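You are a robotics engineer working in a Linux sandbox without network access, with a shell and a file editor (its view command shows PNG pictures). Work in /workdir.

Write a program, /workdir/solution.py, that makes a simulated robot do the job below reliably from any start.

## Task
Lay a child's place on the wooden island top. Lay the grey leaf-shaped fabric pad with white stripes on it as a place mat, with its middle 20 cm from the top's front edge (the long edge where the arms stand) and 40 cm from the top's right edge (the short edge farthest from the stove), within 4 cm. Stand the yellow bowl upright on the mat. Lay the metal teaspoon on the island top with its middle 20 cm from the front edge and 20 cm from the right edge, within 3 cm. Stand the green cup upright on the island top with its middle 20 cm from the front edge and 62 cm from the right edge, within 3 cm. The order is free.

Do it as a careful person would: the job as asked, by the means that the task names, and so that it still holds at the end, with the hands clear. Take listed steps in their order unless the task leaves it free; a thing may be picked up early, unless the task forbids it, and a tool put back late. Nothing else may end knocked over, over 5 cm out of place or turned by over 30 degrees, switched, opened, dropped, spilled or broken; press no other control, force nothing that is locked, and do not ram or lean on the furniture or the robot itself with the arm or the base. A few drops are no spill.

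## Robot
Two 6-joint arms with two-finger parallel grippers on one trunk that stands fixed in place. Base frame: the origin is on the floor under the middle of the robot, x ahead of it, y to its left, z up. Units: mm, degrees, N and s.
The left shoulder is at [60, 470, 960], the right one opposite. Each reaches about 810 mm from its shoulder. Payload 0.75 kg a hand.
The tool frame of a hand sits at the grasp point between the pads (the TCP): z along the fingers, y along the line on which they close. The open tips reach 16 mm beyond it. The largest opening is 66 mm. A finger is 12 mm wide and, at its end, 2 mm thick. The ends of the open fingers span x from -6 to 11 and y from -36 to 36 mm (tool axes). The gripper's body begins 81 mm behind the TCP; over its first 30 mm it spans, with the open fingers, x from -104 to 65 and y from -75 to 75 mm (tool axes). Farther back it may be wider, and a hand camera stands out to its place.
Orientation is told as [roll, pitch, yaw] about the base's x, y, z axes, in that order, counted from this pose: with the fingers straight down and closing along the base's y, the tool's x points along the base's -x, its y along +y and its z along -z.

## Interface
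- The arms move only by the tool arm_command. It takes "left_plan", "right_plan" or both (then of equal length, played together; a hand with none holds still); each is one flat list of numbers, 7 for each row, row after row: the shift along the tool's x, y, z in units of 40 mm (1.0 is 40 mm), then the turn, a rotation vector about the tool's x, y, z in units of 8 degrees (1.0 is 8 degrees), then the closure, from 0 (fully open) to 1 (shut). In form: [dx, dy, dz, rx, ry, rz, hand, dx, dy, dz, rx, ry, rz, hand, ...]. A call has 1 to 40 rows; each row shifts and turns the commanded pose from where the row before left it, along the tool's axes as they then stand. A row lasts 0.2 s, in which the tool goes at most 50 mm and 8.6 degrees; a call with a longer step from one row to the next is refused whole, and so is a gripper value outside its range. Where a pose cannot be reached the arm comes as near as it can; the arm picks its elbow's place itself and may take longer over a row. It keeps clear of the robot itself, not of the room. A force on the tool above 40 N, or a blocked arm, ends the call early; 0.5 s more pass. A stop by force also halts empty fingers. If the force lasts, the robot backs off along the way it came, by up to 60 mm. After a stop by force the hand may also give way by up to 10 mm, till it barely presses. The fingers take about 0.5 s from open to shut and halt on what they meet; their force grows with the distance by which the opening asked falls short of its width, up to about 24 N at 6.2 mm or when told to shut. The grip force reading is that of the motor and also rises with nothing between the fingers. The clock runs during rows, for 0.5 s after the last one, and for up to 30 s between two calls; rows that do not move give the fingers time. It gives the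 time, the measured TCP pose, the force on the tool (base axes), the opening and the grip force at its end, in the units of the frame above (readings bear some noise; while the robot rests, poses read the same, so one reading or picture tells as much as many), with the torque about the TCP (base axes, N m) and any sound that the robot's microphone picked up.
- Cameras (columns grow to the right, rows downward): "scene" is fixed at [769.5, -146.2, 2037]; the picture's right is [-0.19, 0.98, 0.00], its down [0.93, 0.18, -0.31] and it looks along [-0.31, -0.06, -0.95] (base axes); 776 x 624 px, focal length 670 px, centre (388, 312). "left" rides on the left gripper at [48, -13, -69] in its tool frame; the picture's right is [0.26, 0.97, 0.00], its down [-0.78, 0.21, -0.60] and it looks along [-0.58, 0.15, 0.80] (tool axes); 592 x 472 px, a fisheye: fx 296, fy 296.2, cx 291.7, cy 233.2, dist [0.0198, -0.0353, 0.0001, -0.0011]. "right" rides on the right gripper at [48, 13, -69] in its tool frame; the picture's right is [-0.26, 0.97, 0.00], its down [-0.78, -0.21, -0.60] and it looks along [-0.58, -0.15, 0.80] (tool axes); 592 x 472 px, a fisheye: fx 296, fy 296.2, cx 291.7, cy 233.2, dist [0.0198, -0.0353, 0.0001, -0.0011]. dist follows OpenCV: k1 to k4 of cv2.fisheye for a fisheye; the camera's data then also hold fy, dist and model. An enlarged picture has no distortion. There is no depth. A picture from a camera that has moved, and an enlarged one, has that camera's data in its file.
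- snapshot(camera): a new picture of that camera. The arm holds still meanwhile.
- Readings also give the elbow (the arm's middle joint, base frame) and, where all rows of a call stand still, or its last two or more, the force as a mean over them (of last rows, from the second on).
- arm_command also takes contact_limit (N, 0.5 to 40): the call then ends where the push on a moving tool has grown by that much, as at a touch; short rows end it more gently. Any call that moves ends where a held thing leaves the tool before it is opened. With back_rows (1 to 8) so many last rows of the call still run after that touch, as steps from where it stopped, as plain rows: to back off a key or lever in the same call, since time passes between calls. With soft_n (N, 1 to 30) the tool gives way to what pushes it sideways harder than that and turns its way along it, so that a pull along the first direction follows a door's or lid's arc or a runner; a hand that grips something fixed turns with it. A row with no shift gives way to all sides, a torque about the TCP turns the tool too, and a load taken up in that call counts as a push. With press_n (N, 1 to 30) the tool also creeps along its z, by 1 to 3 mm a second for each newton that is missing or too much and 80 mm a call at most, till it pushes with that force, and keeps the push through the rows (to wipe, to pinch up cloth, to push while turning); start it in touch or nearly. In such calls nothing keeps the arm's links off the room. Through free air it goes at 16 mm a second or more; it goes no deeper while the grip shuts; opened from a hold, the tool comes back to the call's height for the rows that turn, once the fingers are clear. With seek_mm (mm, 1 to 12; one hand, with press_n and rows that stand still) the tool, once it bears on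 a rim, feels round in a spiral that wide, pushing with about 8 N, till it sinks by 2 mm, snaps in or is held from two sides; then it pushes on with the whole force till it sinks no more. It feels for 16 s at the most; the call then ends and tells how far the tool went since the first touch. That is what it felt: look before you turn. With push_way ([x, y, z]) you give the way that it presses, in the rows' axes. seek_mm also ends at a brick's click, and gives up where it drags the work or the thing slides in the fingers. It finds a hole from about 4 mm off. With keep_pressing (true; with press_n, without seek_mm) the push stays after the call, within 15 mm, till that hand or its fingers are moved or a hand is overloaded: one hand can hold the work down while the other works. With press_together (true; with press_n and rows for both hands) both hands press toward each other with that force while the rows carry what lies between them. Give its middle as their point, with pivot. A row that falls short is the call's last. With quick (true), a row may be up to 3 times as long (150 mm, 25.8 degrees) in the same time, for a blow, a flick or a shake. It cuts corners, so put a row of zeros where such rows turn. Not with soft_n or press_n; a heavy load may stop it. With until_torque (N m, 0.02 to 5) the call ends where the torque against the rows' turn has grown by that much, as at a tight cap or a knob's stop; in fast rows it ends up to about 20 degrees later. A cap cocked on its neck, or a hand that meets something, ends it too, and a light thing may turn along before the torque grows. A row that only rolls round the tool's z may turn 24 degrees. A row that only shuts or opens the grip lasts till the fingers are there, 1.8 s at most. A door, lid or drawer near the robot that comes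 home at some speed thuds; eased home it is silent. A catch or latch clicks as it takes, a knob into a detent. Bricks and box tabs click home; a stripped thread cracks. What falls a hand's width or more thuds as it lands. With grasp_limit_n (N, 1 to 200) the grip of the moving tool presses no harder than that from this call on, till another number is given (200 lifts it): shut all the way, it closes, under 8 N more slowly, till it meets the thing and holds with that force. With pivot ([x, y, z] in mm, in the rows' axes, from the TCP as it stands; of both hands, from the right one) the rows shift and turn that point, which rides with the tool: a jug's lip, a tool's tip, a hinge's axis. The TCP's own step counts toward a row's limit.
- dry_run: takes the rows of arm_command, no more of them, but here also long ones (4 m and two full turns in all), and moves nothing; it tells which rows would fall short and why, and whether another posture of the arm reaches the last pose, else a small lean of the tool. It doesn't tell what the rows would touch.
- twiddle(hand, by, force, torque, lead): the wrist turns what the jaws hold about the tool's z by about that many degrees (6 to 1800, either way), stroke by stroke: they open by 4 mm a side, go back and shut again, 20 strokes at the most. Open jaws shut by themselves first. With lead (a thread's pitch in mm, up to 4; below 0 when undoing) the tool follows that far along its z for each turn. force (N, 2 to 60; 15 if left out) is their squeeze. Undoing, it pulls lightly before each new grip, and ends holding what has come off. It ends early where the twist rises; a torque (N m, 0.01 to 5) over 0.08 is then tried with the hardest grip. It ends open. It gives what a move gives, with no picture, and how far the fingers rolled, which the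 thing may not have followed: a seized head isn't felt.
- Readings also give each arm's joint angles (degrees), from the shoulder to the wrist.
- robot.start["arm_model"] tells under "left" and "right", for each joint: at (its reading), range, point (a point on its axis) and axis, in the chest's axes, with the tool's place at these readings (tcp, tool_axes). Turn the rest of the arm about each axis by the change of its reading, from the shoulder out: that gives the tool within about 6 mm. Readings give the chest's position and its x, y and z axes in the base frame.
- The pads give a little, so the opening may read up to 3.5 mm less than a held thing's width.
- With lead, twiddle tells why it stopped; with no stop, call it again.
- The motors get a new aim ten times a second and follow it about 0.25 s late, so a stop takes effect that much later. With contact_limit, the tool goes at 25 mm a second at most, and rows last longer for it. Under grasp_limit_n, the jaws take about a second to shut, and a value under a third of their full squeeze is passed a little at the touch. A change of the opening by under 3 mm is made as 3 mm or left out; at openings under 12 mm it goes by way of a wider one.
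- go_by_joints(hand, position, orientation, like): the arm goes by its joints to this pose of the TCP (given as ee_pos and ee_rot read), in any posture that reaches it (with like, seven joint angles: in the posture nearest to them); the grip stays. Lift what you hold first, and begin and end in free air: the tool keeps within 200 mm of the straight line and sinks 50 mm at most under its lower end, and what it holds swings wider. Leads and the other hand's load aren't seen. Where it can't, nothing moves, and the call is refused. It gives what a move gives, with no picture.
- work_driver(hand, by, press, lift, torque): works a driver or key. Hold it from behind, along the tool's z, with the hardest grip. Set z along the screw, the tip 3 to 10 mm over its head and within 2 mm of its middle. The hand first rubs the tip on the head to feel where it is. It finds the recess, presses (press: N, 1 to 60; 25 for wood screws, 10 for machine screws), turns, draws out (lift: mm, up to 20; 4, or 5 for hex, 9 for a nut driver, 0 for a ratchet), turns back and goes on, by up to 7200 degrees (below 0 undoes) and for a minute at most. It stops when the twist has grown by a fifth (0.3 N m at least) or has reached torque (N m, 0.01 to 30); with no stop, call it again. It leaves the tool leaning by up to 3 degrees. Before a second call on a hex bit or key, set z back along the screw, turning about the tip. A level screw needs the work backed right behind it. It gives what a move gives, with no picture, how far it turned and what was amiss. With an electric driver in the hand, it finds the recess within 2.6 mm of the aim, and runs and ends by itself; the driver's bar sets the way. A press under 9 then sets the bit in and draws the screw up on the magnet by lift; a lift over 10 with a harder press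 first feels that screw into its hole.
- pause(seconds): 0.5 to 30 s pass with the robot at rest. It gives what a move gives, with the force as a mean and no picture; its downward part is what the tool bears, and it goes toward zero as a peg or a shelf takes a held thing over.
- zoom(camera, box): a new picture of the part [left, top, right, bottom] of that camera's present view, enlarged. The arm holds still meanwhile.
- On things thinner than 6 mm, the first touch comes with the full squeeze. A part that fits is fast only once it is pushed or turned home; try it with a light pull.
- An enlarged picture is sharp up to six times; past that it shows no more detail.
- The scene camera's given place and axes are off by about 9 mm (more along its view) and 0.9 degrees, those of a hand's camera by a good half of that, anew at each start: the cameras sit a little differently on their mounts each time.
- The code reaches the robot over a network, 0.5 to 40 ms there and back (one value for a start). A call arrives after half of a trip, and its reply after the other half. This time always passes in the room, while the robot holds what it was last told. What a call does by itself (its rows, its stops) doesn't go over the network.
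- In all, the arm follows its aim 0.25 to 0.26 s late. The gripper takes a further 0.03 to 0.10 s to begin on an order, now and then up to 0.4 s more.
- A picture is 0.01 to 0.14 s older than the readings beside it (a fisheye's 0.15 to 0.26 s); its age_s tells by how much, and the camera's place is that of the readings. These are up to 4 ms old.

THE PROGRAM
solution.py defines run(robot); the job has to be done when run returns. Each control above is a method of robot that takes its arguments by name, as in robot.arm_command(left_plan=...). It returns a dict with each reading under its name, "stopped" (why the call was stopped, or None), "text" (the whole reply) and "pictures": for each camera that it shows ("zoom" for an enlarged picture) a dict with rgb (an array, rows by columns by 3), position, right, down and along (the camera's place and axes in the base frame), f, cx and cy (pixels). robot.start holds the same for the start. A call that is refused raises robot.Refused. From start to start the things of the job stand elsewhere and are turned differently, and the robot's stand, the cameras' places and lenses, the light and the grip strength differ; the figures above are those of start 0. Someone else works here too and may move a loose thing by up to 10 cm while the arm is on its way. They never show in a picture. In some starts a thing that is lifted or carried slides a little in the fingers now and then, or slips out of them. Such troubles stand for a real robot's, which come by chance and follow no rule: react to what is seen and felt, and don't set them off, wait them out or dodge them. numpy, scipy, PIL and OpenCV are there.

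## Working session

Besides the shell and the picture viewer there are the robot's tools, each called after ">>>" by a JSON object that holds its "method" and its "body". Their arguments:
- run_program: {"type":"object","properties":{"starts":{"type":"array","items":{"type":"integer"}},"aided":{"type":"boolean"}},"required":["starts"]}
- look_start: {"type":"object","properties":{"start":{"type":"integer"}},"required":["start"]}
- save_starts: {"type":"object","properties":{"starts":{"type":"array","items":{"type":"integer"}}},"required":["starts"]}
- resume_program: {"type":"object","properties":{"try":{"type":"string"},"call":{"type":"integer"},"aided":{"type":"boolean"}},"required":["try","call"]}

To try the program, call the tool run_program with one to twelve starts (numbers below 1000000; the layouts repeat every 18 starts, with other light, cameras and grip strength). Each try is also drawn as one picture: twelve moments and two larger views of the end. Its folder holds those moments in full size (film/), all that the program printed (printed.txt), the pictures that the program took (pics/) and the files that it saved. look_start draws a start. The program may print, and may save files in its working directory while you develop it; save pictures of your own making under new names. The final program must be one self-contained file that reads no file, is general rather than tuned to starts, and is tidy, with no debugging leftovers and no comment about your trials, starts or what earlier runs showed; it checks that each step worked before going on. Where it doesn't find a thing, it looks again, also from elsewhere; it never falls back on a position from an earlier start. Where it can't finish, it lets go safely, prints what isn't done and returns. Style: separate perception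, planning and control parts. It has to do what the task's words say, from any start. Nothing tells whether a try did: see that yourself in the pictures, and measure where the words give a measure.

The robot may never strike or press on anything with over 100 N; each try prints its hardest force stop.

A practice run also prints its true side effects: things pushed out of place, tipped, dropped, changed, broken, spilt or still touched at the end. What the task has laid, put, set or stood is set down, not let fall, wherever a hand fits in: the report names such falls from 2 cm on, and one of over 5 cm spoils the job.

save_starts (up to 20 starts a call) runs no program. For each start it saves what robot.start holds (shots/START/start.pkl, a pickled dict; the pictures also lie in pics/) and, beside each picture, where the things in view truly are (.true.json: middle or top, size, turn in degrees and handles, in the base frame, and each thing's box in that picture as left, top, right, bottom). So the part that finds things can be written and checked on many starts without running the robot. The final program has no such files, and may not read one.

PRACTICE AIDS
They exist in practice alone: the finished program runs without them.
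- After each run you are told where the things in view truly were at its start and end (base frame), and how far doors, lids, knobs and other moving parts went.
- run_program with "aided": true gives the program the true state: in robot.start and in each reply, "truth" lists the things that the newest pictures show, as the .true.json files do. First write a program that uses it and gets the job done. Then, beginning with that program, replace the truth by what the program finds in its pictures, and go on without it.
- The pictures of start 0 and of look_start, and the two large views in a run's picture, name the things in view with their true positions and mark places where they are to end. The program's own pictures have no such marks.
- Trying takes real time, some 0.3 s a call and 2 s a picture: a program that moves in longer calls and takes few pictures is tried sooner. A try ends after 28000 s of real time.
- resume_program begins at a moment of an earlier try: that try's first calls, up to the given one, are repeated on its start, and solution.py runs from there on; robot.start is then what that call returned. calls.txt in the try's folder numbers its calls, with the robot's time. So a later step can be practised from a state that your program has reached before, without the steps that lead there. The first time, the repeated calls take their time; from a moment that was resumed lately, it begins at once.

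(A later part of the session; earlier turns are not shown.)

```bash
cd /workdir; cat dev/p_ctrl.py dev/dbg.py
```

```text
# ======================================================================== Control

class Setback(Exception):
    """A move can't go on as planned."""


class Arm:
    """One arm. Its joints are soft, so it keeps the commanded pose (aim) apart from the measured one (pose)."""

    def __init__(self, robot, side):
        self.robot, self.side = robot, side
        self.kinematics = Kinematics(robot.start, side)
        self.closure = 0.0
        self.camera_shift = None
        self._read(robot.start)
        self.aim = self.pose
        self._calibrate(View(robot.start["pictures"][side]))

    def _read(self, reply):
        rotation = Rotation.from_euler("xyz", reply[f"{self.side}_ee_rot"], degrees=True).as_matrix()
        self.pose = Pose(np.array(reply[f"{self.side}_ee_pos"], float), rotation @ TOOL_DOWN)
        self.opening = reply[f"{self.side}_gripper_width"]

    def _calibrate(self, view):
        if self.camera_shift is None and self.opening > FULL_OPENING - 2.0:
            self.camera_shift = find_camera_shift(view, self.pose, self.opening)

    def _send(self, rows):
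        plan = [float(value) for row in rows for value in (*row, self.closure)]
        try:
            reply = self.robot.arm_command(**{f"{self.side}_plan": plan})
        except self.robot.Refused as refusal:
            raise Setback(f"the {self.side} arm refused a move: {refusal}") from refusal
        self._read(reply)
        if reply["stopped"]:
            self.aim = self.pose
            raise Setback(f"the {self.side} arm {reply['stopped']}")

    def follow(self, waypoints, step, rest=2):
        """Commands the aim through waypoints at up to step mm a row, gently at both ends."""
        poses = [self.aim, *waypoints]
        efforts = [max(length(b.position - a.position) / step, length(a.rotation_to(b)) / min(0.4 * step, 7.0), 1e-6)
                   for a, b in zip(poses, poses[1:])]
        marks = np.concatenate([[0.0], np.cumsum(efforts)])
        count = int(np.ceil(marks[-1])) + 2 * (marks[-1] > 1.5)
        pace = np.minimum(np.minimum(np.arange(count), np.arange(count)[::-1]) + 1.0, 3.0)
        rows, here = [], self.aim
        for index in np.interp(marks[-1] * np.cumsum(pace) / pace.sum(), marks, np.arange(len(poses))):
            k = min(int(index), len(poses) - 2)
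            there = poses[k].toward(poses[k + 1], index - k)
            rows.append([*(here.axes.T @ (there.position - here.position) / 40.0), *(here.rotation_to(there) / 8.0)])
            here = there
        rows += [[0.0] * 6] * rest
        for first in range(0, len(rows), 40):
            self._send(rows[first:first + 40])
        self.aim = poses[-1]

    def nudge(self, shift, step=8.0):
        self.follow([self.aim.shifted(shift)], step)

    def settle(self, position, tolerance, tries=3):
        """Makes up for the joints' give until the TCP is at the position."""
        for _ in range(tries):
            miss = position - self.pose.position
            if length(miss) < tolerance:
                return
            self.nudge(miss)
        if length(position - self.pose.position) > tolerance + 12.0:
            raise Setback(f"the {self.side} hand doesn't get to where it should")

    def touch_down(self, lowest_z, stride=2.5):
        """Goes on down in short steps, after a move downward, till the hand stays behind its aim. Tells if it did."""
        lag = self.pose.position[2] - self.aim.position[2]
        while self.pose.position[2] > lowest_z:
            self.follow([self.aim.shifted(-stride * UP)], stride, rest=1)
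            now = self.pose.position[2] - self.aim.position[2]
            if now > lag + 1.2 * stride:
                return True
            lag = min(lag, now)
        return False

    def grip(self, opening):
        self.closure = 1.0 - opening / FULL_OPENING
        self._send([[0.0] * 6])
        self._send([[0.0] * 6])

    def look(self):
        """A picture from the hand's camera, placed by the fingers it shows and with those hidden."""
        view = View(self.robot.snapshot(camera=self.side)["pictures"][self.side])
        self._calibrate(view)
        if self.camera_shift is not None:
            view = view.corrected(np.eye(3), self.pose.axes @ self.camera_shift)
        return view.hiding(finger_mask(view, self.pose, self.opening))

    def travel(self, pose):
        """Goes to a pose at travelling height, round the shoulder."""
        self.follow(self.kinematics.swing(self.aim, pose), 32.0)

    def withdraw(self):
        """Draws the fingers back along their length, rises to travelling height and parks."""
        if self.aim.position[2] < TRAVEL_Z - 20.0:
            low = self.aim.backed_off(LOW_LOOK)
            self.follow([low], 12.0, rest=0)
            self.follow([self.kinematics.overhead(low.backed_off(HIGH_LOOK - LOW_LOOK))], 25.0, rest=0)
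        self.closure = 0.0
        self.travel(self.kinematics.park())


class Job:
    """Surveys the island, carries out the planner's moves and checks what they did."""

    MOST_ROUNDS, MOST_TRIES = 20, 7

    def __init__(self, robot):
        self.robot = robot
        self.arms = {side: Arm(robot, side) for side in ("left", "right")}
        self.layout = None
        self.slack = 50.0
        self.tries, self.placings = Counter(), Counter()

    # ---- looking

    def scene(self):
        return View(self.robot.snapshot(camera="scene")["pictures"]["scene"])

    def survey(self):
        """Brings the layout up to date; what one picture doesn't show is sought in another, then by the hands."""
        for _ in range(3):
            view = self.scene()
            island = self.layout.island if self.layout else find_island(view)
            if island:
                self.layout = survey(view, island)
                if len(self.layout.things) == len(TOLERANCES):
                    return
        if self.layout:
            for name in TOLERANCES:
                if name not in self.layout.things:
                    self.search(name)

    def search(self, name):
        """Looks for a thing from above the top with the hands' cameras."""
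        island, things = self.layout.island, self.layout.things
        for side, along in (("left", 720.0), ("left", 520.0), ("right", 340.0), ("right", 140.0)):
            arm, found = self.arms[side], None
            spot = island.frame.to_base((120.0, along))
            for _ in range(2):
                arm.travel(arm.kinematics.overhead(Pose(at_height(spot, TRAVEL_Z), TOOL_DOWN)))
                found = find_thing(arm.look(), name, island, things, spot)
                if not found:
                    break
                spot = found.xy - (50.0, 0.0)
            arm.withdraw()
            if found:
                ground = TOP_Z if name == "mat" else ground_height(found.xy, things)
                things[name] = Sighting(at_height(found.xy, ground), found.yaw, support=found.support)
                return

    def sight(self, arm, name):
        """The thing as the hand's camera sees it, near where it should be."""
        layout = self.layout
        for _ in range(2):
            seen = find_thing(arm.look(), name, layout.island, layout.others(name), layout.things[name].xy)
            if seen:
                return seen
        raise Setback(f"the {arm.side} hand doesn't see the {name}")

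    def check_in_place(self, name, seen, slack):
        planned = self.layout.things[name]
        if length(seen.xy - planned.xy) > slack or abs(wrap(seen.yaw - planned.yaw)) > 12.0:
            raise Setback(f"the {name} isn't where it was")

    def align(self, arm, move):
        """Shifts the move, and the layout with it, onto the thing as the hand sees it from close by."""
        planned, seen = self.layout.things[move.name], self.sight(arm, move.name)
        self.check_in_place(move.name, seen, self.slack)
        drift = seen.foot + leaning(seen.lean) @ (move.grasp.position - planned.foot) - move.grasp.position
        drift[2] = np.clip(drift[2], -5.0, 5.0)
        self.layout = self.layout.nudged(drift[:2])
        self.slack = 20.0
        return move.shifted(drift)

    def mat_from_scene(self):
        """The mat as the scene camera sees it past the arm."""
        layout = self.layout
        seen = find_thing(layout.island.correct(self.scene()), "mat", layout.island, {}, layout.things["mat"].xy)
        if not seen:
            raise Setback("the scene camera doesn't see the mat")
        return seen

    # ---- moving

    def approach(self, arm, move):
        """Comes down over the thing in two stages, looking at each; returns the move as corrected."""
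        high = arm.kinematics.overhead(move.grasp.backed_off(HIGH_LOOK))
        arm.travel(high)
        self.check_in_place(move.name, self.sight(arm, move.name), self.slack + 25.0)
        arm.follow([move.grasp.backed_off(LOW_LOOK)], 20.0)
        if move.name == "mat":
            self.check_in_place("mat", self.mat_from_scene(), 12.0)
        move = self.align(arm, move)
        low = move.grasp.backed_off(LOW_LOOK)
        if length(low.position - arm.pose.position) > 15.0:
            arm.follow([low], 12.0)
            move = self.align(arm, move)
        return move

    def lower(self, arm, pose, margin=10.0):
        """Brings the TCP down till something bears it, at about the pose's height. Tells if something did."""
        miss = pose.position + margin * UP - arm.pose.position
        arm.nudge(at_height(miss[:2], min(miss[2], -3.0)), 6.0)
        return arm.touch_down(pose.position[2] - 12.0)

    def slide_mat(self, arm, move):
        arm.follow([move.grasp.shifted(25.0 * UP)], 12.0)
        if not self.lower(arm, move.grasp):
            raise Setback("the fingers don't meet the mat")
        self.check_in_place("mat", self.mat_from_scene(), 12.0)
        press = arm.aim.position - move.grasp.position - 1.5 * UP
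        arm.follow([pose.shifted(press) for pose in move.path], 10.0)
        arm.nudge(25.0 * UP)

    def take(self, arm, move):
        arm.grip(move.opening)
        above = move.grasp.backed_off(LOW_LOOK - 18.0)
        arm.follow([above], 10.0)
        arm.settle(above.position, 3.0)
        if move.name == "spoon":
            if not self.lower(arm, move.grasp):
                raise Setback("the fingers don't meet the top")
            arm.nudge(4.0 * UP)
        else:
            arm.nudge(move.grasp.position - arm.pose.position)
            arm.settle(move.grasp.position, 2.5)
        arm.grip(0.0)

    def check_held(self, arm, name, expected_foot):
        """Makes sure that the thing is in the fingers; tells how far it hangs below where it should."""
        if name == "spoon":
            if arm.opening < 1.0:
                raise Setback("the spoon isn't in the fingers")
            return 0.0
        view = arm.look()
        near = length(view.on_plane(view.pixels(), TOP_Z) - expected_foot[:2]) < 300.0
        seen = find_vessel(view, VESSELS[name], near, expected_foot[2], 12.0, 8.0)
        print("HELD", name, expected_foot, seen, arm.opening)
        return 0.0

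    def carry(self, arm, move):
        self.take(arm, move)
        start = arm.pose
        foot_in_hand = move.grasp.axes.T @ (self.layout.things[move.name].foot - move.grasp.position)
        try:
            arm.nudge((move.path[0].position[2] - move.grasp.position[2] + 8.0) * UP, 6.0)
            taken = start.position - move.grasp.position
            arm.settle(move.path[0].position + taken, 4.0)
            self.check_held(arm, move.name, arm.pose.position + arm.aim.axes @ foot_in_hand)
            give = (arm.aim.position[2] - move.path[0].position[2]) * UP
            arm.follow([pose.shifted(give) for pose in move.path[1:]], 10.0)
            self.check_held(arm, move.name, arm.pose.position + arm.aim.axes @ foot_in_hand)
            if not self.lower(arm, move.release.shifted(taken[2] * UP), 6.0):
                raise Setback(f"nothing bears the {move.name}")
        finally:
            arm.grip(move.opening)

    def execute(self, move):
        arm = self.arms[move.side]
        self.tries[move.name] += 1
        try:
            move = self.approach(arm, move)
            if move.name == "mat":
                self.slide_mat(arm, move)
            else:
                self.carry(arm, move)
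            self.placings[move.name] += 1
        except Setback as setback:
            print(f"Starting over with the {move.name}: {setback}.")
            self.slack += 8.0
        arm.withdraw()

    # ---- the job as a whole

    def pending(self):
        """The things that are still to be moved; one that was put right twice may stay anywhere well within bounds."""
        return [name for name, tolerance in TOLERANCES.items() if self.tries[name] < self.MOST_TRIES
                and distance_to_goal(self.layout, name) > tolerance * (0.5 if self.placings[name] < 2 else 0.75)]

    def run(self):
        for arm in self.arms.values():
            arm.withdraw()
        self.survey()
        for _ in range(self.MOST_ROUNDS):
            move = self.layout and next_move([arm.kinematics for arm in self.arms.values()], self.layout, self.pending())
            if not move:
                break
            self.execute(move)
            self.survey()

    def report(self):
        if not self.layout:
            print("Not done: the island's edges weren't found, so nothing was moved.")
            return
        for name, tolerance in TOLERANCES.items():
            distance = distance_to_goal(self.layout, name)
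            if np.isinf(distance):
                print(f"Not done: the {name} wasn't seen in its place.")
            else:
                print(f"{'Done' if distance < tolerance else 'Not done'}: the {name} is {distance:.0f} mm from its goal.")


def run(robot):
    job = Job(robot)
    try:
        job.run()
    except Setback as setback:
        print(f"Giving up: {setback}.")
    job.report()


# ---- dev only
import pickle as _pk
np.set_printoptions(precision=1,suppress=True,linewidth=200)
_run=run
_PICS=[]
class _Proxy:
    def __init__(s,r): s._r=r; s.start=r.start; s.Refused=r.Refused; s.n=0; s.truth=None
    def __getattr__(s,k):
        f=getattr(s._r,k)
        def g(**kw):
            s.n+=1; r=f(**kw)
            if k=='arm_command':
                h=list(kw)[0].split('_')[0]; import sys
                fr=sys._getframe(1); names=[]
                while fr and len(names)<6: names.append(fr.f_code.co_name); fr=fr.f_back
                print(f"  .{s.n} t{r['time_s']} {h[0]} {'<'.join(n for n in names if n not in('_send','follow','execute','run'))} n{len(kw[h+'_plan'])//7} {r[h+'_ee_pos']} {r[h+'_ee_rot']} F{r[h+'_force']} w{r[h+'_gripper_width']} g{r[h+'_finger_force']}",r['stopped'] or '',*[f'{a}={b}' for a,b in r.items() if 'sound' in a or 'hear' in a])
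            elif r.get('truth'):
                t={x['name']+str(i):(x.get('centre'),x.get('tilt'),x['yaw']) for i,x in enumerate(r['truth']) if x['name'] in('pot holder','toddler bowl','toddler cup','teaspoon')}
                print(f'  .{s.n} {k} {kw} truth',*[f'{a[:-1].split()[-1]}{b}' for a,b in t.items()])
            else: print(f'  .{s.n} {k} {kw}')
            return r
        return g
def _wrap(obj,name,fmt):
    f=getattr(obj,name) if not isinstance(obj,dict) else obj[name]
    def g(*a,**k):
        r=f(*a,**k); m=fmt(a,r)
        if m: print(m)
        return r
    if isinstance(obj,dict): obj[name]=g
    else: setattr(obj,name,g)
def _s(x): return x and f'{x.foot} yaw{x.yaw:.0f} lean{np.array(x.lean)} sup{x.support:.2f}'
_wrap(globals(),'find_thing',lambda a,r:f"  see {a[1]} {'hand' if a[0].dist is not None else 'scene'} {_s(r)}")
_wrap(globals(),'next_move',lambda a,r:r and f"MOVE {r.name} {r.side} grasp {r.grasp.position} z{r.grasp.axes[:,2]*10} release {r.release.position} z{r.release.axes[:,2]*10} post {[np.round(k.posture(p)) for k in a[0] if k.side==r.side for p in (r.grasp,r.release)]}")
_look=Arm.look
def _look2(self):
    v=_look(self); _PICS.append((self.robot.n,self.side,self.pose.position,self.pose.axes,self.opening,v.origin,v.axes)); _pk.dump(_PICS,open('looks.pkl','wb')); return v
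Arm.look=_look2
def run(robot): _run(_Proxy(robot))
```

>>> {"method": "run_program", "body": {"starts": [0], "aided": true}}

```text
start 0: the program ran to its end; ended at 305 s after 195 calls; force stops 0; side effects: none; picture: runs/006_start0/film.png
truly, at the start (base frame, mm): pot holder middle [540.0, -250.0, 914.0], turned 90.0 degrees; island top top [560.0, -90.0, 905.0], turned 90.0 degrees; toddler bowl middle [385.0, 109.0, 928.0], turned 81.0 degrees; teaspoon middle [365.0, -296.0, 912.0], turned 90.0 degrees; toddler cup middle [365.0, 236.0, 948.0], turned -44.0 degrees; baby bottle middle [492.0, 415.0, 980.0], turned -30.0 degrees
truly, at the end (base frame, mm): pot holder middle [517.0, -104.0, 914.0], turned 90.0 degrees; island top top [560.0, -90.0, 905.0], turned 90.0 degrees; toddler bowl middle [507.0, -110.0, 945.0], turned 91.0 degrees; teaspoon middle [494.0, -281.0, 912.0], turned 2.0 degrees; toddler cup middle [505.0, 133.0, 948.0], turned -49.0 degrees; baby bottle middle [492.0, 415.0, 980.0], turned -30.0 degrees
4.0], 92, 90.0) bowl([507.0, -110.0, 945.0], 7, 91.0) teaspoon([494.0, -281.0, 912.0], 13, 2.0) cup([361.0, 240.0, 959.0], 2, -35.0)
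HELD cup [364.8 242.5 917.6] None 3.8
  .182 t289.5 l carry n21 [473.5, 130.9, 1001.2] [4.3, -13.6, -75.9] F[-16.9, 10.8, -6.9] w3.8 g23.9 
  .183 snapshot {'camera': 'left'} truth holder([517.0, -104.0, 914.0], 92, 90.0) bowl([507.0, -110.0, 945.0], 7, 91.0) teaspoon([494.0, -281.0, 912.0], 13, 2.0) cup([501.0, 137.0, 967.0], 2, -50.0) cup([730.0, -40.0, 948.0], 0, 90.0)
HELD cup [502.3 138.6 925.5] Sighting(foot=array([499.6, 141.1, 923.1]), yaw=0.0, lean=(np.float64(0.44630377429586615), np.float64(0.9736083265947456)), support=np.float64(0.625)) 3.8
  .184 t291.5 l nudge<lower<carry n7 [477.6, 128.2, 991.1] [4.6, -13.8, -75.9] F[1.7, -2.7, 6.1] w3.8 g24.3 
  .185 t292.4 l touch_down<lower<carry n2 [476.9, 128.6, 986.8] [4.4, -13.7, -75.9] F[-3.1, 1.8, 4.0] w3.8 g24.1 
  .186 t293.3 l touch_down<lower<carry n2 [477.2, 128.2, 985.6] [4.5, -13.8, -75.9] F[1.9, -2.3, 5.6] w3.8 g23.7 
  .187 t294.2 l touch_down<lower<carry n2 [477.4, 127.9, 984.3] [4.6, -13.8, -75.9] F[0.9, -1.6, 5.6] w3.8 g24.1 
  .188 t295.1 l touch_down<lower<carry n2 [477.9, 127.7, 981.7] [4.6, -13.9, -75.9] F[3.2, -3.0, 7.4] w3.8 g23.8 
  .189 t296.0 l touch_down<lower<carry n2 [477.6, 126.1, 980.2] [4.5, -14.2, -75.9] F[7.7, -6.9, 10.1] w3.8 g23.8 
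  .190 t296.9 l grip<carry n1 [477.7, 127.8, 979.2] [4.7, -13.9, -76.0] F[2.2, -1.9, 5.6] w29.8 g0.1 
  .191 t297.6 l grip<carry n1 [477.7, 127.8, 979.2] [4.7, -13.9, -76.0] F[1.6, -1.6, 5.4] w29.8 g0.0 
  .192 t299.5 l withdraw n7 [470.4, 136.8, 1004.4] [3.0, -11.8, -76.0] F[0.8, -0.7, -7.6] w29.8 g0.1 
  .193 t301.2 l withdraw n6 [460.9, 152.2, 1084.6] [3.2, -11.9, -76.0] F[-0.4, -1.4, -8.1] w29.8 g0.2 
  .194 t304.7 l travel<withdraw n15 [141.4, 220.4, 1119.3] [0.2, -0.4, -72.3] F[5.4, -10.8, 6.2] w65.9 g0.1 
  .195 snapshot {'camera': 'scene'} truth holder([517.0, -104.0, 914.0], 92, 90.0) bowl([507.0, -110.0, 945.0], 7, 91.0) teaspoon([494.0, -281.0, 912.0], 13, 2.0) cup([505.0, 133.0, 948.0], 0, -49.0)
  see mat scene [509.8 -95.7 905. ] yaw0 lean[0. 0.] sup0.82
  see bowl scene [ 515.4 -103.9  923. ] yaw0 lean[0. 0.] sup0.95
  see cup scene [507.6 140.9 905. ] yaw0 lean[-0.  0.] sup1.00
  see spoon scene [ 503.9 -274.1  905. ] yaw4 lean[0. 0.] sup0.73
Done: the mat is 13 mm from its goal.
Done: the bowl is 10 mm from its goal.
Done: the cup is 5 mm from its goal.
Done: the spoon is 10 mm from its goal.
```

View /workdir/runs/006_start0/film.png

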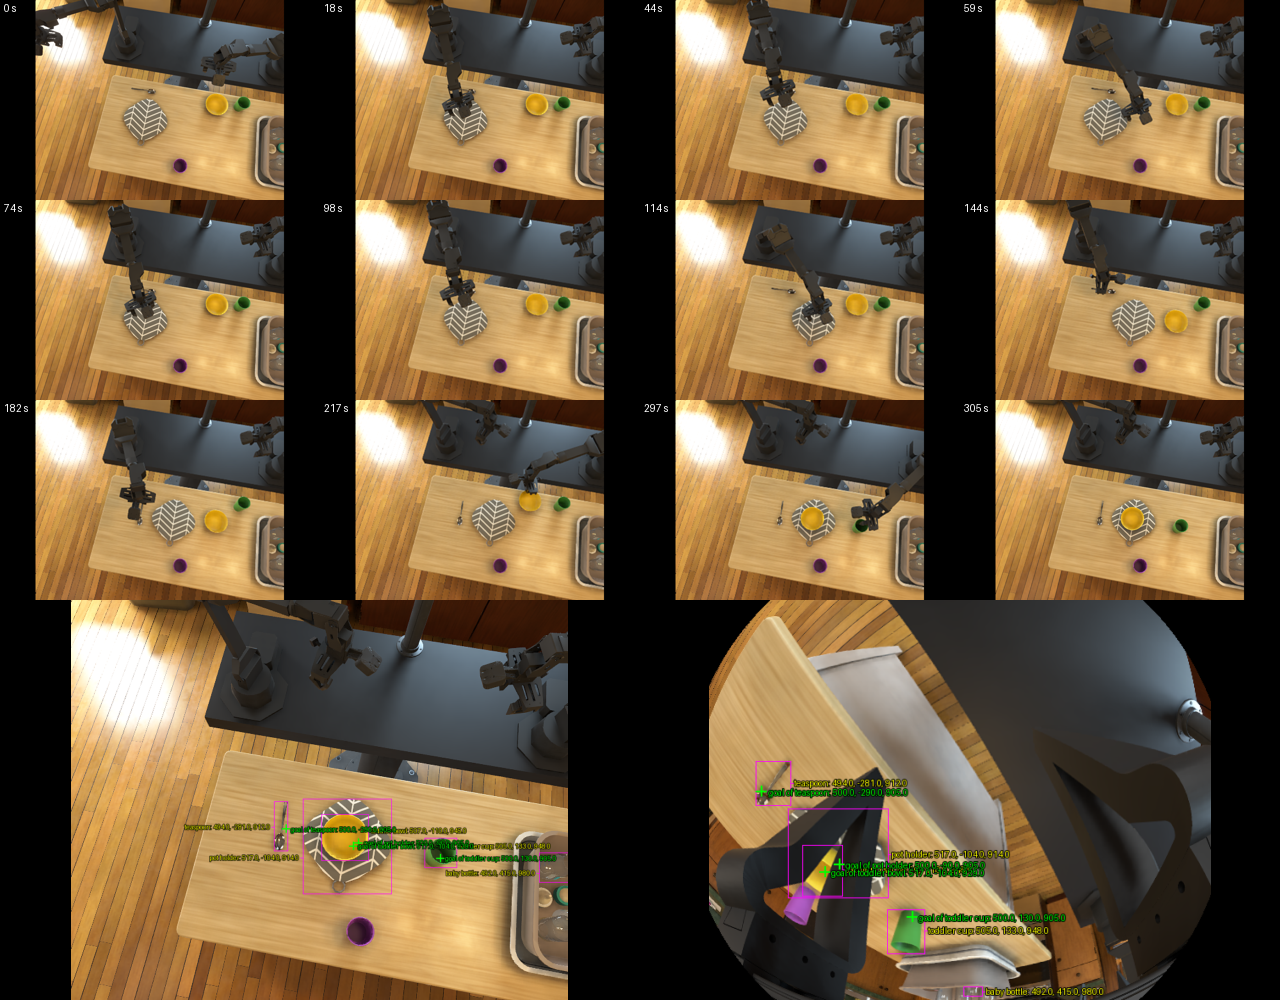

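```bash
cd /workdir; ls runs runs/006_start0; cut -c1-230 runs/006_start0/printed.txt | head -150
```

```text
runs:
002_start0
003_start0
006_start0

runs/006_start0:
calls.txt
film
film.png
looks.pkl
pics
printed.txt
solution.py
  .1 t3.9 l travel<withdraw n15 [141.4, 221.2, 1119.7] [0.1, -0.2, -71.8] F[5.0, -10.0, 4.4] w65.9 g0.0 
  .2 t9.6 r travel<withdraw n26 [142.0, -217.6, 1111.7] [-0.8, 1.4, 71.8] F[5.3, 12.3, 6.3] w65.9 g0.0 
  .3 snapshot {'camera': 'scene'} truth holder([540.0, -250.0, 914.0], 89, 90.0) bowl([385.0, 109.0, 928.0], 0, 81.0) teaspoon([365.0, -296.0, 912.0], 0, 90.0) cup([365.0, 236.0, 948.0], 0, -44.0)
  see mat scene [ 527.8 -261.6  905. ] yaw0 lean[0. 0.] sup0.82
  see bowl scene [380.5  95.8 905. ] yaw0 lean[0. 0.] sup1.00
  see cup scene [356.9 222.9 905. ] yaw0 lean[-0.  0.] sup1.00
  see spoon scene [ 364.9 -309.3  905. ] yaw92 lean[0. 0.] sup0.71
MOVE mat right grasp [ 523.2 -264.5  938. ] z[ 2.9  1.8 -9.4] release [ 493.3 -105.8  938. ] z[ 2.9  1.8 -9.4] post [array([136.,  51., -12.]), array([80., 58., 10.])]
  .4 t15.0 r travel<approach n16 [487.8, -283.3, 1093.7] [-0.9, -18.9, 32.8] F[-16.3, -6.1, -10.3] w65.9 g0.0 
  .5 snapshot {'camera': 'right'} truth holder([540.0, -250.0, 914.0], 89, 90.0) bowl([385.0, 109.0, 928.0], 0, 81.0) teaspoon([365.0, -296.0, 912.0], 0, 90.0) cup([365.0, 236.0, 948.0], 0, -44.0) cup([730.0, -40.0, 948.0], 0, 90.
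  see mat hand [ 524.4 -242.1  905. ] yaw0 lean[0. 0.] sup0.62
  .6 t17.6 r approach n10 [507.9, -276.6, 987.0] [-1.0, -19.5, 32.8] F[3.9, 1.2, 7.1] w65.9 g0.1 
  .7 snapshot {'camera': 'scene'} truth holder([540.0, -250.0, 914.0], 89, 90.0) bowl([385.0, 109.0, 928.0], 0, 81.0) teaspoon([365.0, -296.0, 912.0], 0, 90.0) cup([365.0, 236.0, 948.0], 0, -44.0) cup([730.0, -40.0, 948.0], 0, 90.
  see mat scene [ 528.3 -261.4  905. ] yaw0 lean[0. 0.] sup0.53
  .8 snapshot {'camera': 'right'} truth holder([540.0, -250.0, 914.0], 89, 90.0) bowl([385.0, 109.0, 928.0], 0, 81.0) teaspoon([365.0, -296.0, 912.0], 0, 90.0) cup([365.0, 236.0, 948.0], 0, -44.0) cup([730.0, -40.0, 948.0], 0, 90.
  see mat hand [ 527.1 -248.6  905. ] yaw0 lean[0. 0.] sup0.39
  .9 t19.0 r approach n4 [504.3, -264.0, 980.5] [-0.7, -18.8, 32.7] F[-16.3, -7.3, -4.2] w65.9 g0.1 
  .10 snapshot {'camera': 'right'} truth holder([540.0, -250.0, 914.0], 89, 90.0) bowl([385.0, 109.0, 928.0], 0, 81.0) teaspoon([365.0, -296.0, 912.0], 0, 90.0) cup([365.0, 236.0, 948.0], 0, -44.0) cup([730.0, -40.0, 948.0], 0, 90
  see mat hand [ 525.3 -249.1  905. ] yaw0 lean[0. 0.] sup0.38
  .11 t21.0 r slide_mat n7 [516.8, -255.6, 956.9] [-0.7, -18.6, 32.7] F[-15.1, -7.3, -2.5] w65.9 g0.1 
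  .12 t22.7 r nudge<lower<slide_mat n6 [521.0, -251.9, 947.5] [-0.7, -18.6, 32.7] F[-15.6, -9.5, -1.9] w65.9 g0.0 
  .13 t23.6 r touch_down<lower<slide_mat n2 [522.3, -251.3, 947.9] [-0.7, -19.0, 32.7] F[-5.6, -3.7, 2.0] w65.9 g0.1 
  .14 t24.5 r touch_down<lower<slide_mat n2 [523.5, -250.9, 946.9] [-0.8, -19.3, 32.7] F[-2.7, -1.6, 3.1] w65.9 g0.0 
  .15 snapshot {'camera': 'scene'} truth holder([540.0, -250.0, 914.0], 89, 90.0) bowl([385.0, 109.0, 928.0], 0, 81.0) teaspoon([365.0, -296.0, 912.0], 0, 90.0) cup([365.0, 236.0, 948.0], 0, -44.0) cup([730.0, -40.0, 948.0], 0, 90
  see mat scene [ 524. -249.  905.] yaw0 lean[0. 0.] sup0.63
  .16 t29.2 r slide_mat n21 [492.8, -94.6, 938.7] [-1.1, -18.9, 32.8] F[-16.9, -16.7, -4.4] w65.9 g0.1 
  .17 t31.3 r nudge<slide_mat n8 [493.0, -94.1, 956.1] [-1.3, -18.2, 32.7] F[-12.6, -12.4, -6.1] w65.9 g0.1 
  .18 t33.2 r withdraw n7 [480.4, -101.3, 990.1] [-1.6, -16.8, 32.7] F[-1.6, -1.3, -8.5] w65.9 g0.0 
  .19 t35.0 r withdraw n6 [466.1, -108.0, 1070.3] [-1.6, -16.9, 32.7] F[-1.2, -2.0, -9.3] w65.9 g0.1 
  .20 t38.7 r travel<withdraw n16 [142.1, -217.4, 1111.5] [-0.9, 1.3, 71.8] F[5.0, 12.3, 7.3] w65.9 g0.0 
  .21 snapshot {'camera': 'scene'} truth holder([540.0, -250.0, 914.0], 89, 90.0) bowl([385.0, 109.0, 928.0], 0, 81.0) teaspoon([365.0, -296.0, 912.0], 0, 90.0) cup([365.0, 236.0, 948.0], 0, -44.0)
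  see mat scene [ 525.3 -248.9  905. ] yaw0 lean[0. 0.] sup0.82
  see bowl scene [378.  108.1 905. ] yaw0 lean[0. 0.] sup1.00
  see cup scene [354.4 235.4 905. ] yaw0 lean[-0.  0.] sup1.00
  see spoon scene [ 362.4 -296.8  905. ] yaw92 lean[0. 0.] sup0.71
MOVE mat right grasp [ 520.7 -252.   938. ] z[ 2.8  1.9 -9.4] release [490.8 -93.4 938. ] z[ 2.8  1.9 -9.4] post [array([133.,  52., -12.]), array([75., 59., 10.])]
  .22 t43.8 r travel<approach n16 [486.2, -272.3, 1094.9] [-0.7, -18.7, 34.1] F[-15.6, -6.5, -8.7] w65.9 g0.1 
  .23 snapshot {'camera': 'right'} truth holder([540.0, -250.0, 914.0], 89, 90.0) bowl([385.0, 109.0, 928.0], 0, 81.0) teaspoon([365.0, -296.0, 912.0], 0, 90.0) cup([365.0, 236.0, 948.0], 0, -44.0) cup([730.0, -40.0, 948.0], 0, 90
  see mat hand [ 523.8 -241.6  905. ] yaw0 lean[0. 0.] sup0.59
  .24 t46.4 r approach n10 [505.1, -263.6, 986.5] [-1.0, -19.5, 34.0] F[3.1, 0.8, 6.9] w65.9 g0.0 
  .25 snapshot {'camera': 'scene'} truth holder([540.0, -250.0, 914.0], 89, 90.0) bowl([385.0, 109.0, 928.0], 0, 81.0) teaspoon([365.0, -296.0, 912.0], 0, 90.0) cup([365.0, 236.0, 948.0], 0, -44.0) cup([730.0, -40.0, 948.0], 0, 90
  see mat scene [ 524.8 -249.9  905. ] yaw0 lean[0. 0.] sup0.56
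  .26 snapshot {'camera': 'right'} truth holder([540.0, -250.0, 914.0], 89, 90.0) bowl([385.0, 109.0, 928.0], 0, 81.0) teaspoon([365.0, -296.0, 912.0], 0, 90.0) cup([365.0, 236.0, 948.0], 0, -44.0) cup([730.0, -40.0, 948.0], 0, 90
  see mat hand [ 526.6 -248.9  905. ] yaw0 lean[0. 0.] sup0.39
  .27 t48.4 r slide_mat n7 [517.7, -256.1, 956.3] [-0.9, -18.5, 34.1] F[-14.7, -7.2, -2.3] w65.9 g0.0 
  .28 t50.1 r nudge<lower<slide_mat n6 [522.2, -252.0, 949.0] [-0.8, -18.5, 34.1] F[-15.5, -8.0, -2.4] w65.9 g0.1 
  .29 t51.0 r touch_down<lower<slide_mat n2 [523.6, -251.8, 948.4] [-0.9, -18.8, 34.1] F[-9.3, -4.1, 1.4] w65.9 g0.1 
  .30 t51.9 r touch_down<lower<slide_mat n2 [524.9, -251.0, 947.3] [-1.0, -19.2, 34.1] F[-2.4, -1.9, 2.6] w65.9 g0.0 
  .31 snapshot {'camera': 'scene'} truth holder([540.0, -250.0, 914.0], 89, 90.0) bowl([385.0, 109.0, 928.0], 0, 81.0) teaspoon([365.0, -296.0, 912.0], 0, 90.0) cup([365.0, 236.0, 948.0], 0, -44.0) cup([730.0, -40.0, 948.0], 0, 90
  see mat scene [ 525.2 -249.3  905. ] yaw0 lean[0. 0.] sup0.64
  .32 t56.6 r slide_mat n21 [495.2, -94.6, 938.3] [-1.1, -18.8, 34.2] F[-17.5, -15.5, -3.8] w65.9 g0.2 
  .33 t58.8 r nudge<slide_mat n8 [494.6, -94.3, 955.6] [-1.2, -18.1, 34.0] F[-12.4, -12.3, -6.5] w65.9 g0.0 
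  .34 t60.7 r withdraw n7 [480.9, -102.2, 990.2] [-1.5, -16.8, 34.1] F[-2.4, -3.4, -8.8] w65.9 g0.1 
  .35 t62.4 r withdraw n6 [463.3, -111.5, 1069.8] [-1.5, -16.8, 34.1] F[-1.2, -2.0, -9.9] w65.9 g0.0 
  .36 t65.9 r travel<withdraw n15 [140.8, -218.8, 1111.5] [-1.0, 1.5, 71.9] F[3.9, 11.6, 6.4] w65.9 g0.1 
  .37 snapshot {'camera': 'scene'} truth holder([540.0, -250.0, 914.0], 89, 90.0) bowl([385.0, 109.0, 928.0], 0, 81.0) teaspoon([365.0, -296.0, 912.0], 0, 90.0) cup([365.0, 236.0, 948.0], 0, -44.0)
  see mat scene [ 526.8 -249.3  905. ] yaw0 lean[0. 0.] sup0.79
  see bowl scene [379.3 108.2 905. ] yaw0 lean[0. 0.] sup1.00
  see cup scene [355.7 235.4 905. ] yaw0 lean[-0.  0.] sup1.00
  see spoon scene [ 363.7 -296.8  905. ] yaw92 lean[0. 0.] sup0.71
MOVE mat right grasp [ 522.2 -252.3  938. ] z[ 2.8  1.9 -9.4] release [492.1 -93.4 938. ] z[ 2.8  1.9 -9.4] post [array([132.,  52., -12.]), array([74., 60., 10.])]
  .38 t71.1 r travel<approach n16 [486.0, -273.7, 1094.4] [-0.7, -18.8, 34.0] F[-15.0, -6.1, -8.3] w65.9 g0.0 
  .39 snapshot {'camera': 'right'} truth holder([540.0, -250.0, 914.0], 89, 90.0) bowl([385.0, 109.0, 928.0], 0, 81.0) teaspoon([365.0, -296.0, 912.0], 0, 90.0) cup([365.0, 236.0, 948.0], 0, -44.0) cup([730.0, -40.0, 948.0], 0, 90
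  see mat hand [ 523.8 -241.4  905. ] yaw0 lean[0. 0.] sup0.60
  .40 t73.7 r approach n10 [506.9, -265.0, 987.1] [-1.1, -19.6, 33.8] F[3.5, 2.3, 6.6] w65.9 g0.1 
  .41 snapshot {'camera': 'scene'} truth holder([540.0, -250.0, 914.0], 89, 90.0) bowl([385.0, 109.0, 928.0], 0, 81.0) teaspoon([365.0, -296.0, 912.0], 0, 90.0) cup([365.0, 236.0, 948.0], 0, -44.0) cup([730.0, -40.0, 948.0], 0, 90
  see mat scene [ 525.9 -250.7  905. ] yaw0 lean[0. 0.] sup0.57
  .42 snapshot {'camera': 'right'} truth holder([540.0, -250.0, 914.0], 89, 90.0) bowl([385.0, 109.0, 928.0], 0, 81.0) teaspoon([365.0, -296.0, 912.0], 0, 90.0) cup([365.0, 236.0, 948.0], 0, -44.0) cup([730.0, -40.0, 948.0], 0, 90
  see mat hand [ 527.1 -248.9  905. ] yaw0 lean[0. 0.] sup0.40
  .43 t75.7 r slide_mat n7 [518.7, -257.6, 956.6] [-0.9, -18.7, 33.9] F[-14.1, -6.6, -2.1] w65.9 g0.0 
  .44 t77.4 r nudge<lower<slide_mat n6 [522.2, -250.8, 947.0] [-0.8, -18.7, 33.8] F[-15.9, -7.8, -1.8] w65.9 g0.0 
  .45 t78.3 r touch_down<lower<slide_mat n2 [523.7, -250.1, 946.9] [-0.8, -19.0, 33.8] F[-8.5, -4.6, 0.7] w65.9 g0.1 
  .46 t79.2 r touch_down<lower<slide_mat n2 [524.7, -249.1, 946.8] [-0.9, -19.4, 33.8] F[-2.1, -2.6, 4.3] w65.9 g0.1 
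  .47 snapshot {'camera': 'scene'} truth holder([540.0, -250.0, 914.0], 89, 90.0) bowl([385.0, 109.0, 928.0], 0, 81.0) teaspoon([365.0, -296.0, 912.0], 0, 90.0) cup([365.0, 236.0, 948.0], 0, -44.0) cup([730.0, -40.0, 948.0], 0, 90
  see mat scene [ 525.7 -249.2  905. ] yaw0 lean[0. 0.] sup0.67
  .48 t84.0 r slide_mat n21 [494.5, -92.6, 937.8] [-1.1, -19.0, 33.9] F[-17.3, -15.6, -4.5] w65.9 g0.0 
  .49 t86.1 r nudge<slide_mat n8 [494.5, -91.7, 956.0] [-1.3, -18.4, 33.8] F[-13.4, -13.3, -6.2] w65.9 g0.0 
  .50 t88.0 r withdraw n7 [481.5, -99.9, 989.4] [-1.6, -16.9, 33.8] F[-1.6, -2.0, -9.5] w65.9 g0.0 
  .51 t89.7 r withdraw n6 [463.3, -110.8, 1069.2] [-1.6, -17.0, 33.8] F[-1.5, -1.7, -10.1] w65.9 g0.1 
  .52 t93.2 r travel<withdraw n15 [141.2, -219.2, 1110.0] [-0.9, 1.5, 71.7] F[4.3, 12.7, 5.9] w65.9 g0.1 
  .53 snapshot {'camera': 'scene'} truth holder([540.0, -249.0, 914.0], 89, 90.0) bowl([385.0, 109.0, 928.0], 0, 81.0) teaspoon([365.0, -296.0, 912.0], 0, 90.0) cup([365.0, 236.0, 948.0], 0, -44.0)
  see mat scene [ 526.4 -248.8  905. ] yaw0 lean[0. 0.] sup0.82
  see bowl scene [379.7 108.6 905. ] yaw0 lean[0. 0.] sup1.00
  see cup scene [356.  235.9 905. ] yaw0 lean[-0.  0.] sup1.00
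  see spoon scene [ 364.  -296.4  905. ] yaw92 lean[0. 0.] sup0.70
MOVE mat right grasp [ 521.9 -251.8  938. ] z[ 2.8  1.9 -9.4] release [492.4 -93.  938. ] z[ 2.8  1.9 -9.4] post [array([132.,  52., -12.]), array([73., 60., 10.])]
  .54 t98.4 r travel<approach n16 [485.7, -273.8, 1093.6] [-0.8, -18.6, 34.0] F[-15.6, -5.6, -8.8] w65.9 g0.1 
  .55 snapshot {'camera': 'right'} truth holder([540.0, -249.0, 914.0], 89, 90.0) bowl([385.0, 109.0, 928.0], 0, 81.0) teaspoon([365.0, -296.0, 912.0], 0, 90.0) cup([365.0, 236.0, 948.0], 0, -44.0) cup([730.0, -40.0, 948.0], 0, 90
  see mat hand [ 523.8 -241.   905. ] yaw0 lean[0. 0.] sup0.59
  .56 t101.0 r approach n10 [507.2, -264.2, 986.4] [-1.0, -19.5, 33.9] F[4.0, 0.8, 6.6] w65.9 g0.0 
  .57 snapshot {'camera': 'scene'} truth holder([540.0, -249.0, 914.0], 89, 90.0) bowl([385.0, 109.0, 928.0], 0, 81.0) teaspoon([365.0, -296.0, 912.0], 0, 90.0) cup([365.0, 236.0, 948.0], 0, -44.0) cup([730.0, -40.0, 948.0], 0, 90
  see mat scene [ 526.9 -248.5  905. ] yaw0 lean[0. 0.] sup0.54
  .58 snapshot {'camera': 'right'} truth holder([540.0, -249.0, 914.0], 89, 90.0) bowl([385.0, 109.0, 928.0], 0, 81.0) teaspoon([365.0, -296.0, 912.0], 0, 90.0) cup([365.0, 236.0, 948.0], 0, -44.0) cup([730.0, -40.0, 948.0], 0, 90
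  see mat hand [ 526.1 -247.4  905. ] yaw0 lean[0. 0.] sup0.39
  .59 t103.0 r slide_mat n7 [517.2, -255.9, 955.7] [-0.9, -18.5, 34.1] F[-15.5, -7.6, -2.0] w65.9 g0.0 
  .60 t104.7 r nudge<lower<slide_mat n6 [521.6, -250.4, 948.2] [-0.7, -18.6, 34.0] F[-14.0, -7.1, -2.0] w65.9 g0.1 
  .61 t105.6 r touch_down<lower<slide_mat n2 [522.9, -249.7, 947.3] [-0.8, -18.8, 34.0] F[-9.8, -6.3, 0.8] w65.9 g0.0 
  .62 t106.5 r touch_down<lower<slide_mat n2 [523.6, -249.2, 945.9] [-0.8, -19.0, 34.0] F[-6.0, -3.4, 2.5] w65.9 g0.1 
  .63 t107.4 r touch_down<lower<slide_mat n2 [525.0, -248.6, 945.6] [-0.9, -19.3, 34.1] F[-0.4, -0.8, 4.5] w65.9 g0.2 
  .64 snapshot {'camera': 'scene'} truth holder([540.0, -249.0, 914.0], 89, 90.0) bowl([385.0, 109.0, 928.0], 0, 81.0) teaspoon([365.0, -296.0, 912.0], 0, 90.0) cup([365.0, 236.0, 948.0], 0, -44.0) cup([730.0, -40.0, 948.0], 0, 90
  see mat scene [ 525.8 -246.8  905. ] yaw0 lean[0. 0.] sup0.63
  .65 t112.2 r slide_mat n21 [497.3, -93.9, 939.5] [-1.3, -19.3, 34.0] F[-15.6, -16.9, -1.9] w65.9 g0.0 
  .66 t114.3 r nudge<slide_mat n8 [494.1, -91.9, 953.3] [-1.4, -18.2, 34.1] F[-13.5, -12.8, -6.4] w65.9 g0.0 
  .67 t116.2 r withdraw n7 [481.1, -99.2, 987.8] [-1.6, -16.7, 34.1] F[-2.4, -2.6, -9.7] w65.9 g0.0 
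  .68 t117.9 r withdraw n6 [463.1, -110.4, 1069.3] [-1.6, -16.8, 34.0] F[-1.9, -2.2, -9.7] w65.9 g0.2 
  .69 t121.4 r travel<withdraw n15 [141.7, -220.0, 1111.3] [-0.9, 1.5, 71.6] F[4.6, 12.9, 6.5] w65.9 g0.0 
  .70 snapshot {'camera': 'scene'} truth holder([517.0, -103.0, 914.0], 89, 90.0) bowl([385.0, 109.0, 928.0], 0, 81.0) teaspoon([365.0, -296.0, 912.0], 0, 90.0) cup([365.0, 236.0, 948.0], 0, -44.0)
  see mat scene [ 501.4 -101.9  905. ] yaw0 lean[0. 0.] sup0.82
  see bowl scene [379.3 110.  905. ] yaw0 lean[0. 0.] sup1.00
  see cup scene [355.6 237.2 905. ] yaw0 lean[-0.  0.] sup1.00
  see spoon scene [ 363.7 -295.1  905. ] yaw92 lean[0. 0.] sup0.70
MOVE bowl right grasp [393.5  56.9 944.3] z[ 3.6  3.7 -8.6] release [ 515.6 -155.   962.3] z[ 3.6  3.7 -8.6] post [array([59., 51., 53.]), array([119.,  44.,  16.])]
  .71 t126.6 r travel<approach n15 [350.2, 14.7, 1085.8] [16.6, -24.5, 8.1] F[-10.5, -19.1, -9.0] w65.9 g0.3 
  .72 snapshot {'camera': 'right'} truth holder([517.0, -103.0, 914.0], 89, 90.0) bowl([385.0, 109.0, 928.0], 0, 81.0) teaspoon([365.0, -296.0, 912.0], 0, 90.0) cup([365.0, 236.0, 948.0], 0, -44.0) cup([730.0, -40.0, 948.0], 0, 90
  see bowl hand [377.8 112.7 911.8] yaw0 lean[2.3 1.4] sup0.92
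  .73 t129.2 r approach n10 [373.7, 36.3, 981.5] [17.4, -25.1, 7.7] F[2.5, 5.8, 7.6] w65.9 g0.0 
  .74 snapshot {'camera': 'right'} truth holder([517.0, -103.0, 914.0], 89, 90.0) bowl([477.0, 114.0, 928.0], 0, 82.0) teaspoon([365.0, -296.0, 912.0], 0, 90.0) cup([365.0, 236.0, 948.0], 0, -44.0) cup([730.0, -40.0, 948.0], 0, 90
  see bowl hand [474.2 110.2 906.9] yaw0 lean[2.2 0.8] sup0.75
Starting over with the bowl: the bowl isn't where it was.
  .75 t131.2 r withdraw n7 [358.2, 18.9, 1004.8] [15.9, -24.1, 8.1] F[11.0, 19.6, 2.0] w65.9 g0.0 
  .76 t132.8 r withdraw n5 [336.4, -1.5, 1067.9] [15.2, -23.6, 8.2] F[-0.8, -2.3, -9.4] w65.9 g0.1 
  .77 t136.1 r travel<withdraw n14 [139.5, -219.2, 1110.1] [-0.9, 1.3, 72.1] F[3.3, 12.8, 7.0] w65.9 g0.0 
  .78 snapshot {'camera': 'scene'} truth holder([517.0, -103.0, 914.0], 89, 90.0) bowl([477.0, 114.0, 928.0], 0, 82.0) teaspoon([365.0, -296.0, 912.0], 0, 90.0) cup([365.0, 236.0, 948.0], 0, -44.0)
  see mat scene [ 501.4 -102.   905. ] yaw0 lean[0. 0.] sup0.81
  see bowl scene [471.7 116.  905. ] yaw0 lean[0. 0.] sup1.00
  see cup scene [355.8 236.7 905. ] yaw0 lean[-0.  0.] sup1.00
  see spoon scene [ 363.7 -295.1  905. ] yaw92 lean[0. 0.] sup0.70
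MOVE spoon right grasp [ 363.7 -295.1  921. ] z[  0.   0. -10.] release [ 498.4 -288.7  921. ] z[  0.   0. -10.] post [array([220.,  64., -62.]), array([105.,  74.,  22.])]
  .79 t140.9 r travel<approach n12 [360.2, -296.5, 1094.9] [0.3, 1.3, 92.0] F[-12.5, -7.1, -8.4] w65.9 g0.0 
  .80 snapshot {'camera': 'right'} truth holder([517.0, -103.0, 914.0], 89, 90.0) bowl([477.0, 114.0, 928.0], 0, 82.0) teaspoon([365.0, -296.0, 912.0], 0, 90.0) cup([365.0, 236.0, 948.0], 0, -44.0)
  see spoon hand [ 361.7 -282.3  905. ] yaw88 lean[0. 0.] sup0.78
  .81 t144.0 r approach n11 [363.2, -296.7, 972.6] [-0.4, 0.9, 92.2] F[2.5, 2.2, 6.6] w65.9 g0.0 
  .82 snapshot {'camera': 'right'} truth holder([517.0, -103.0, 914.0], 89, 90.0) bowl([477.0, 114.0, 928.0], 0, 82.0) teaspoon([365.0, -296.0, 912.0], 0, 90.0) cup([365.0, 236.0, 948.0], 0, -44.0) cup([730.0, -40.0, 948.0], 0, 90
  see spoon hand [ 362.7 -287.   905. ] yaw87 lean[0. 0.] sup0.77
  .83 t145.4 r grip<take<carry n1 [363.3, -296.8, 970.9] [-0.1, 1.0, 92.2] F[-2.7, -1.2, 1.7] w30.1 g0.0 
  .84 t146.1 r grip<take<carry n1 [363.3, -296.8, 970.9] [-0.1, 1.0, 92.2] F[-1.8, -1.3, 2.1] w30.1 g0.1 
  .85 t147.8 r take<carry n6 [363.3, -290.3, 954.9] [-0.2, 1.0, 92.2] F[3.3, 0.3, 7.2] w30.1 g0.1 
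  .86 t148.9 r nudge<settle<take<carry n3 [361.9, -287.6, 953.9] [-0.1, 1.1, 92.2] F[-1.2, -1.7, 4.0] w30.1 g0.0 
  .87 t151.0 r nudge<lower<take<carry n8 [362.6, -286.6, 931.9] [-0.1, 1.0, 92.3] F[3.1, 1.4, 6.7] w30.1 g0.0 
  .88 t151.9 r touch_down<lower<take<carry n2 [363.0, -286.5, 929.2] [-0.1, 1.0, 92.3] F[3.4, 0.5, 6.8] w30.1 g0.1 
  .89 t152.8 r touch_down<lower<take<carry n2 [363.0, -286.5, 927.8] [-0.2, 1.0, 92.3] F[3.4, 0.9, 7.2] w30.1 g0.0 
  .90 t153.7 r touch_down<lower<take<carry n2 [363.5, -286.1, 925.2] [-0.2, 1.0, 92.3] F[3.3, 1.7, 6.5] w30.1 g0.0 
  .91 t154.6 r touch_down<lower<take<carry n2 [363.3, -286.3, 921.7] [-0.2, 1.0, 92.3] F[3.0, 0.5, 7.7] w30.1 g0.1 
  .92 t155.5 r touch_down<lower<take<carry n2 [363.6, -286.4, 921.5] [-0.3, 1.0, 92.3] F[6.8, 4.0, 15.1] w30.4 g1.1 
  .93 t156.4 r touch_down<lower<take<carry n2 [363.7, -286.4, 921.5] [-0.5, 0.9, 92.3] F[6.6, 4.2, 20.2] w30.7 g1.9 
  .94 t157.5 r nudge<take<carry n3 [363.5, -286.5, 921.5] [-0.4, 0.9, 92.3] F[2.5, 0.3, 10.1] w30.4 g0.3 
  .95 t158.4 r grip<take<carry n1 [361.5, -286.4, 921.6] [0.0, 1.0, 92.0] F[3.3, 3.7, 10.1] w4.8 g24.1 
  .96 t159.2 r grip<take<carry n1 [361.6, -286.4, 921.6] [0.0, 1.0, 91.9] F[3.1, 3.2, 10.6] w4.8 g23.8 
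  .97 t161.2 r nudge<carry n8 [358.8, -288.1, 930.0] [1.5, 1.9, 91.9] F[-1.6, -1.0, -10.3] w4.8 g24.1 
  .98 t162.6 r nudge<settle<carry n4 [361.7, -286.3, 937.8] [1.4, 1.9, 91.9] F[-2.0, -2.4, -10.6] w4.8 g23.7 
```

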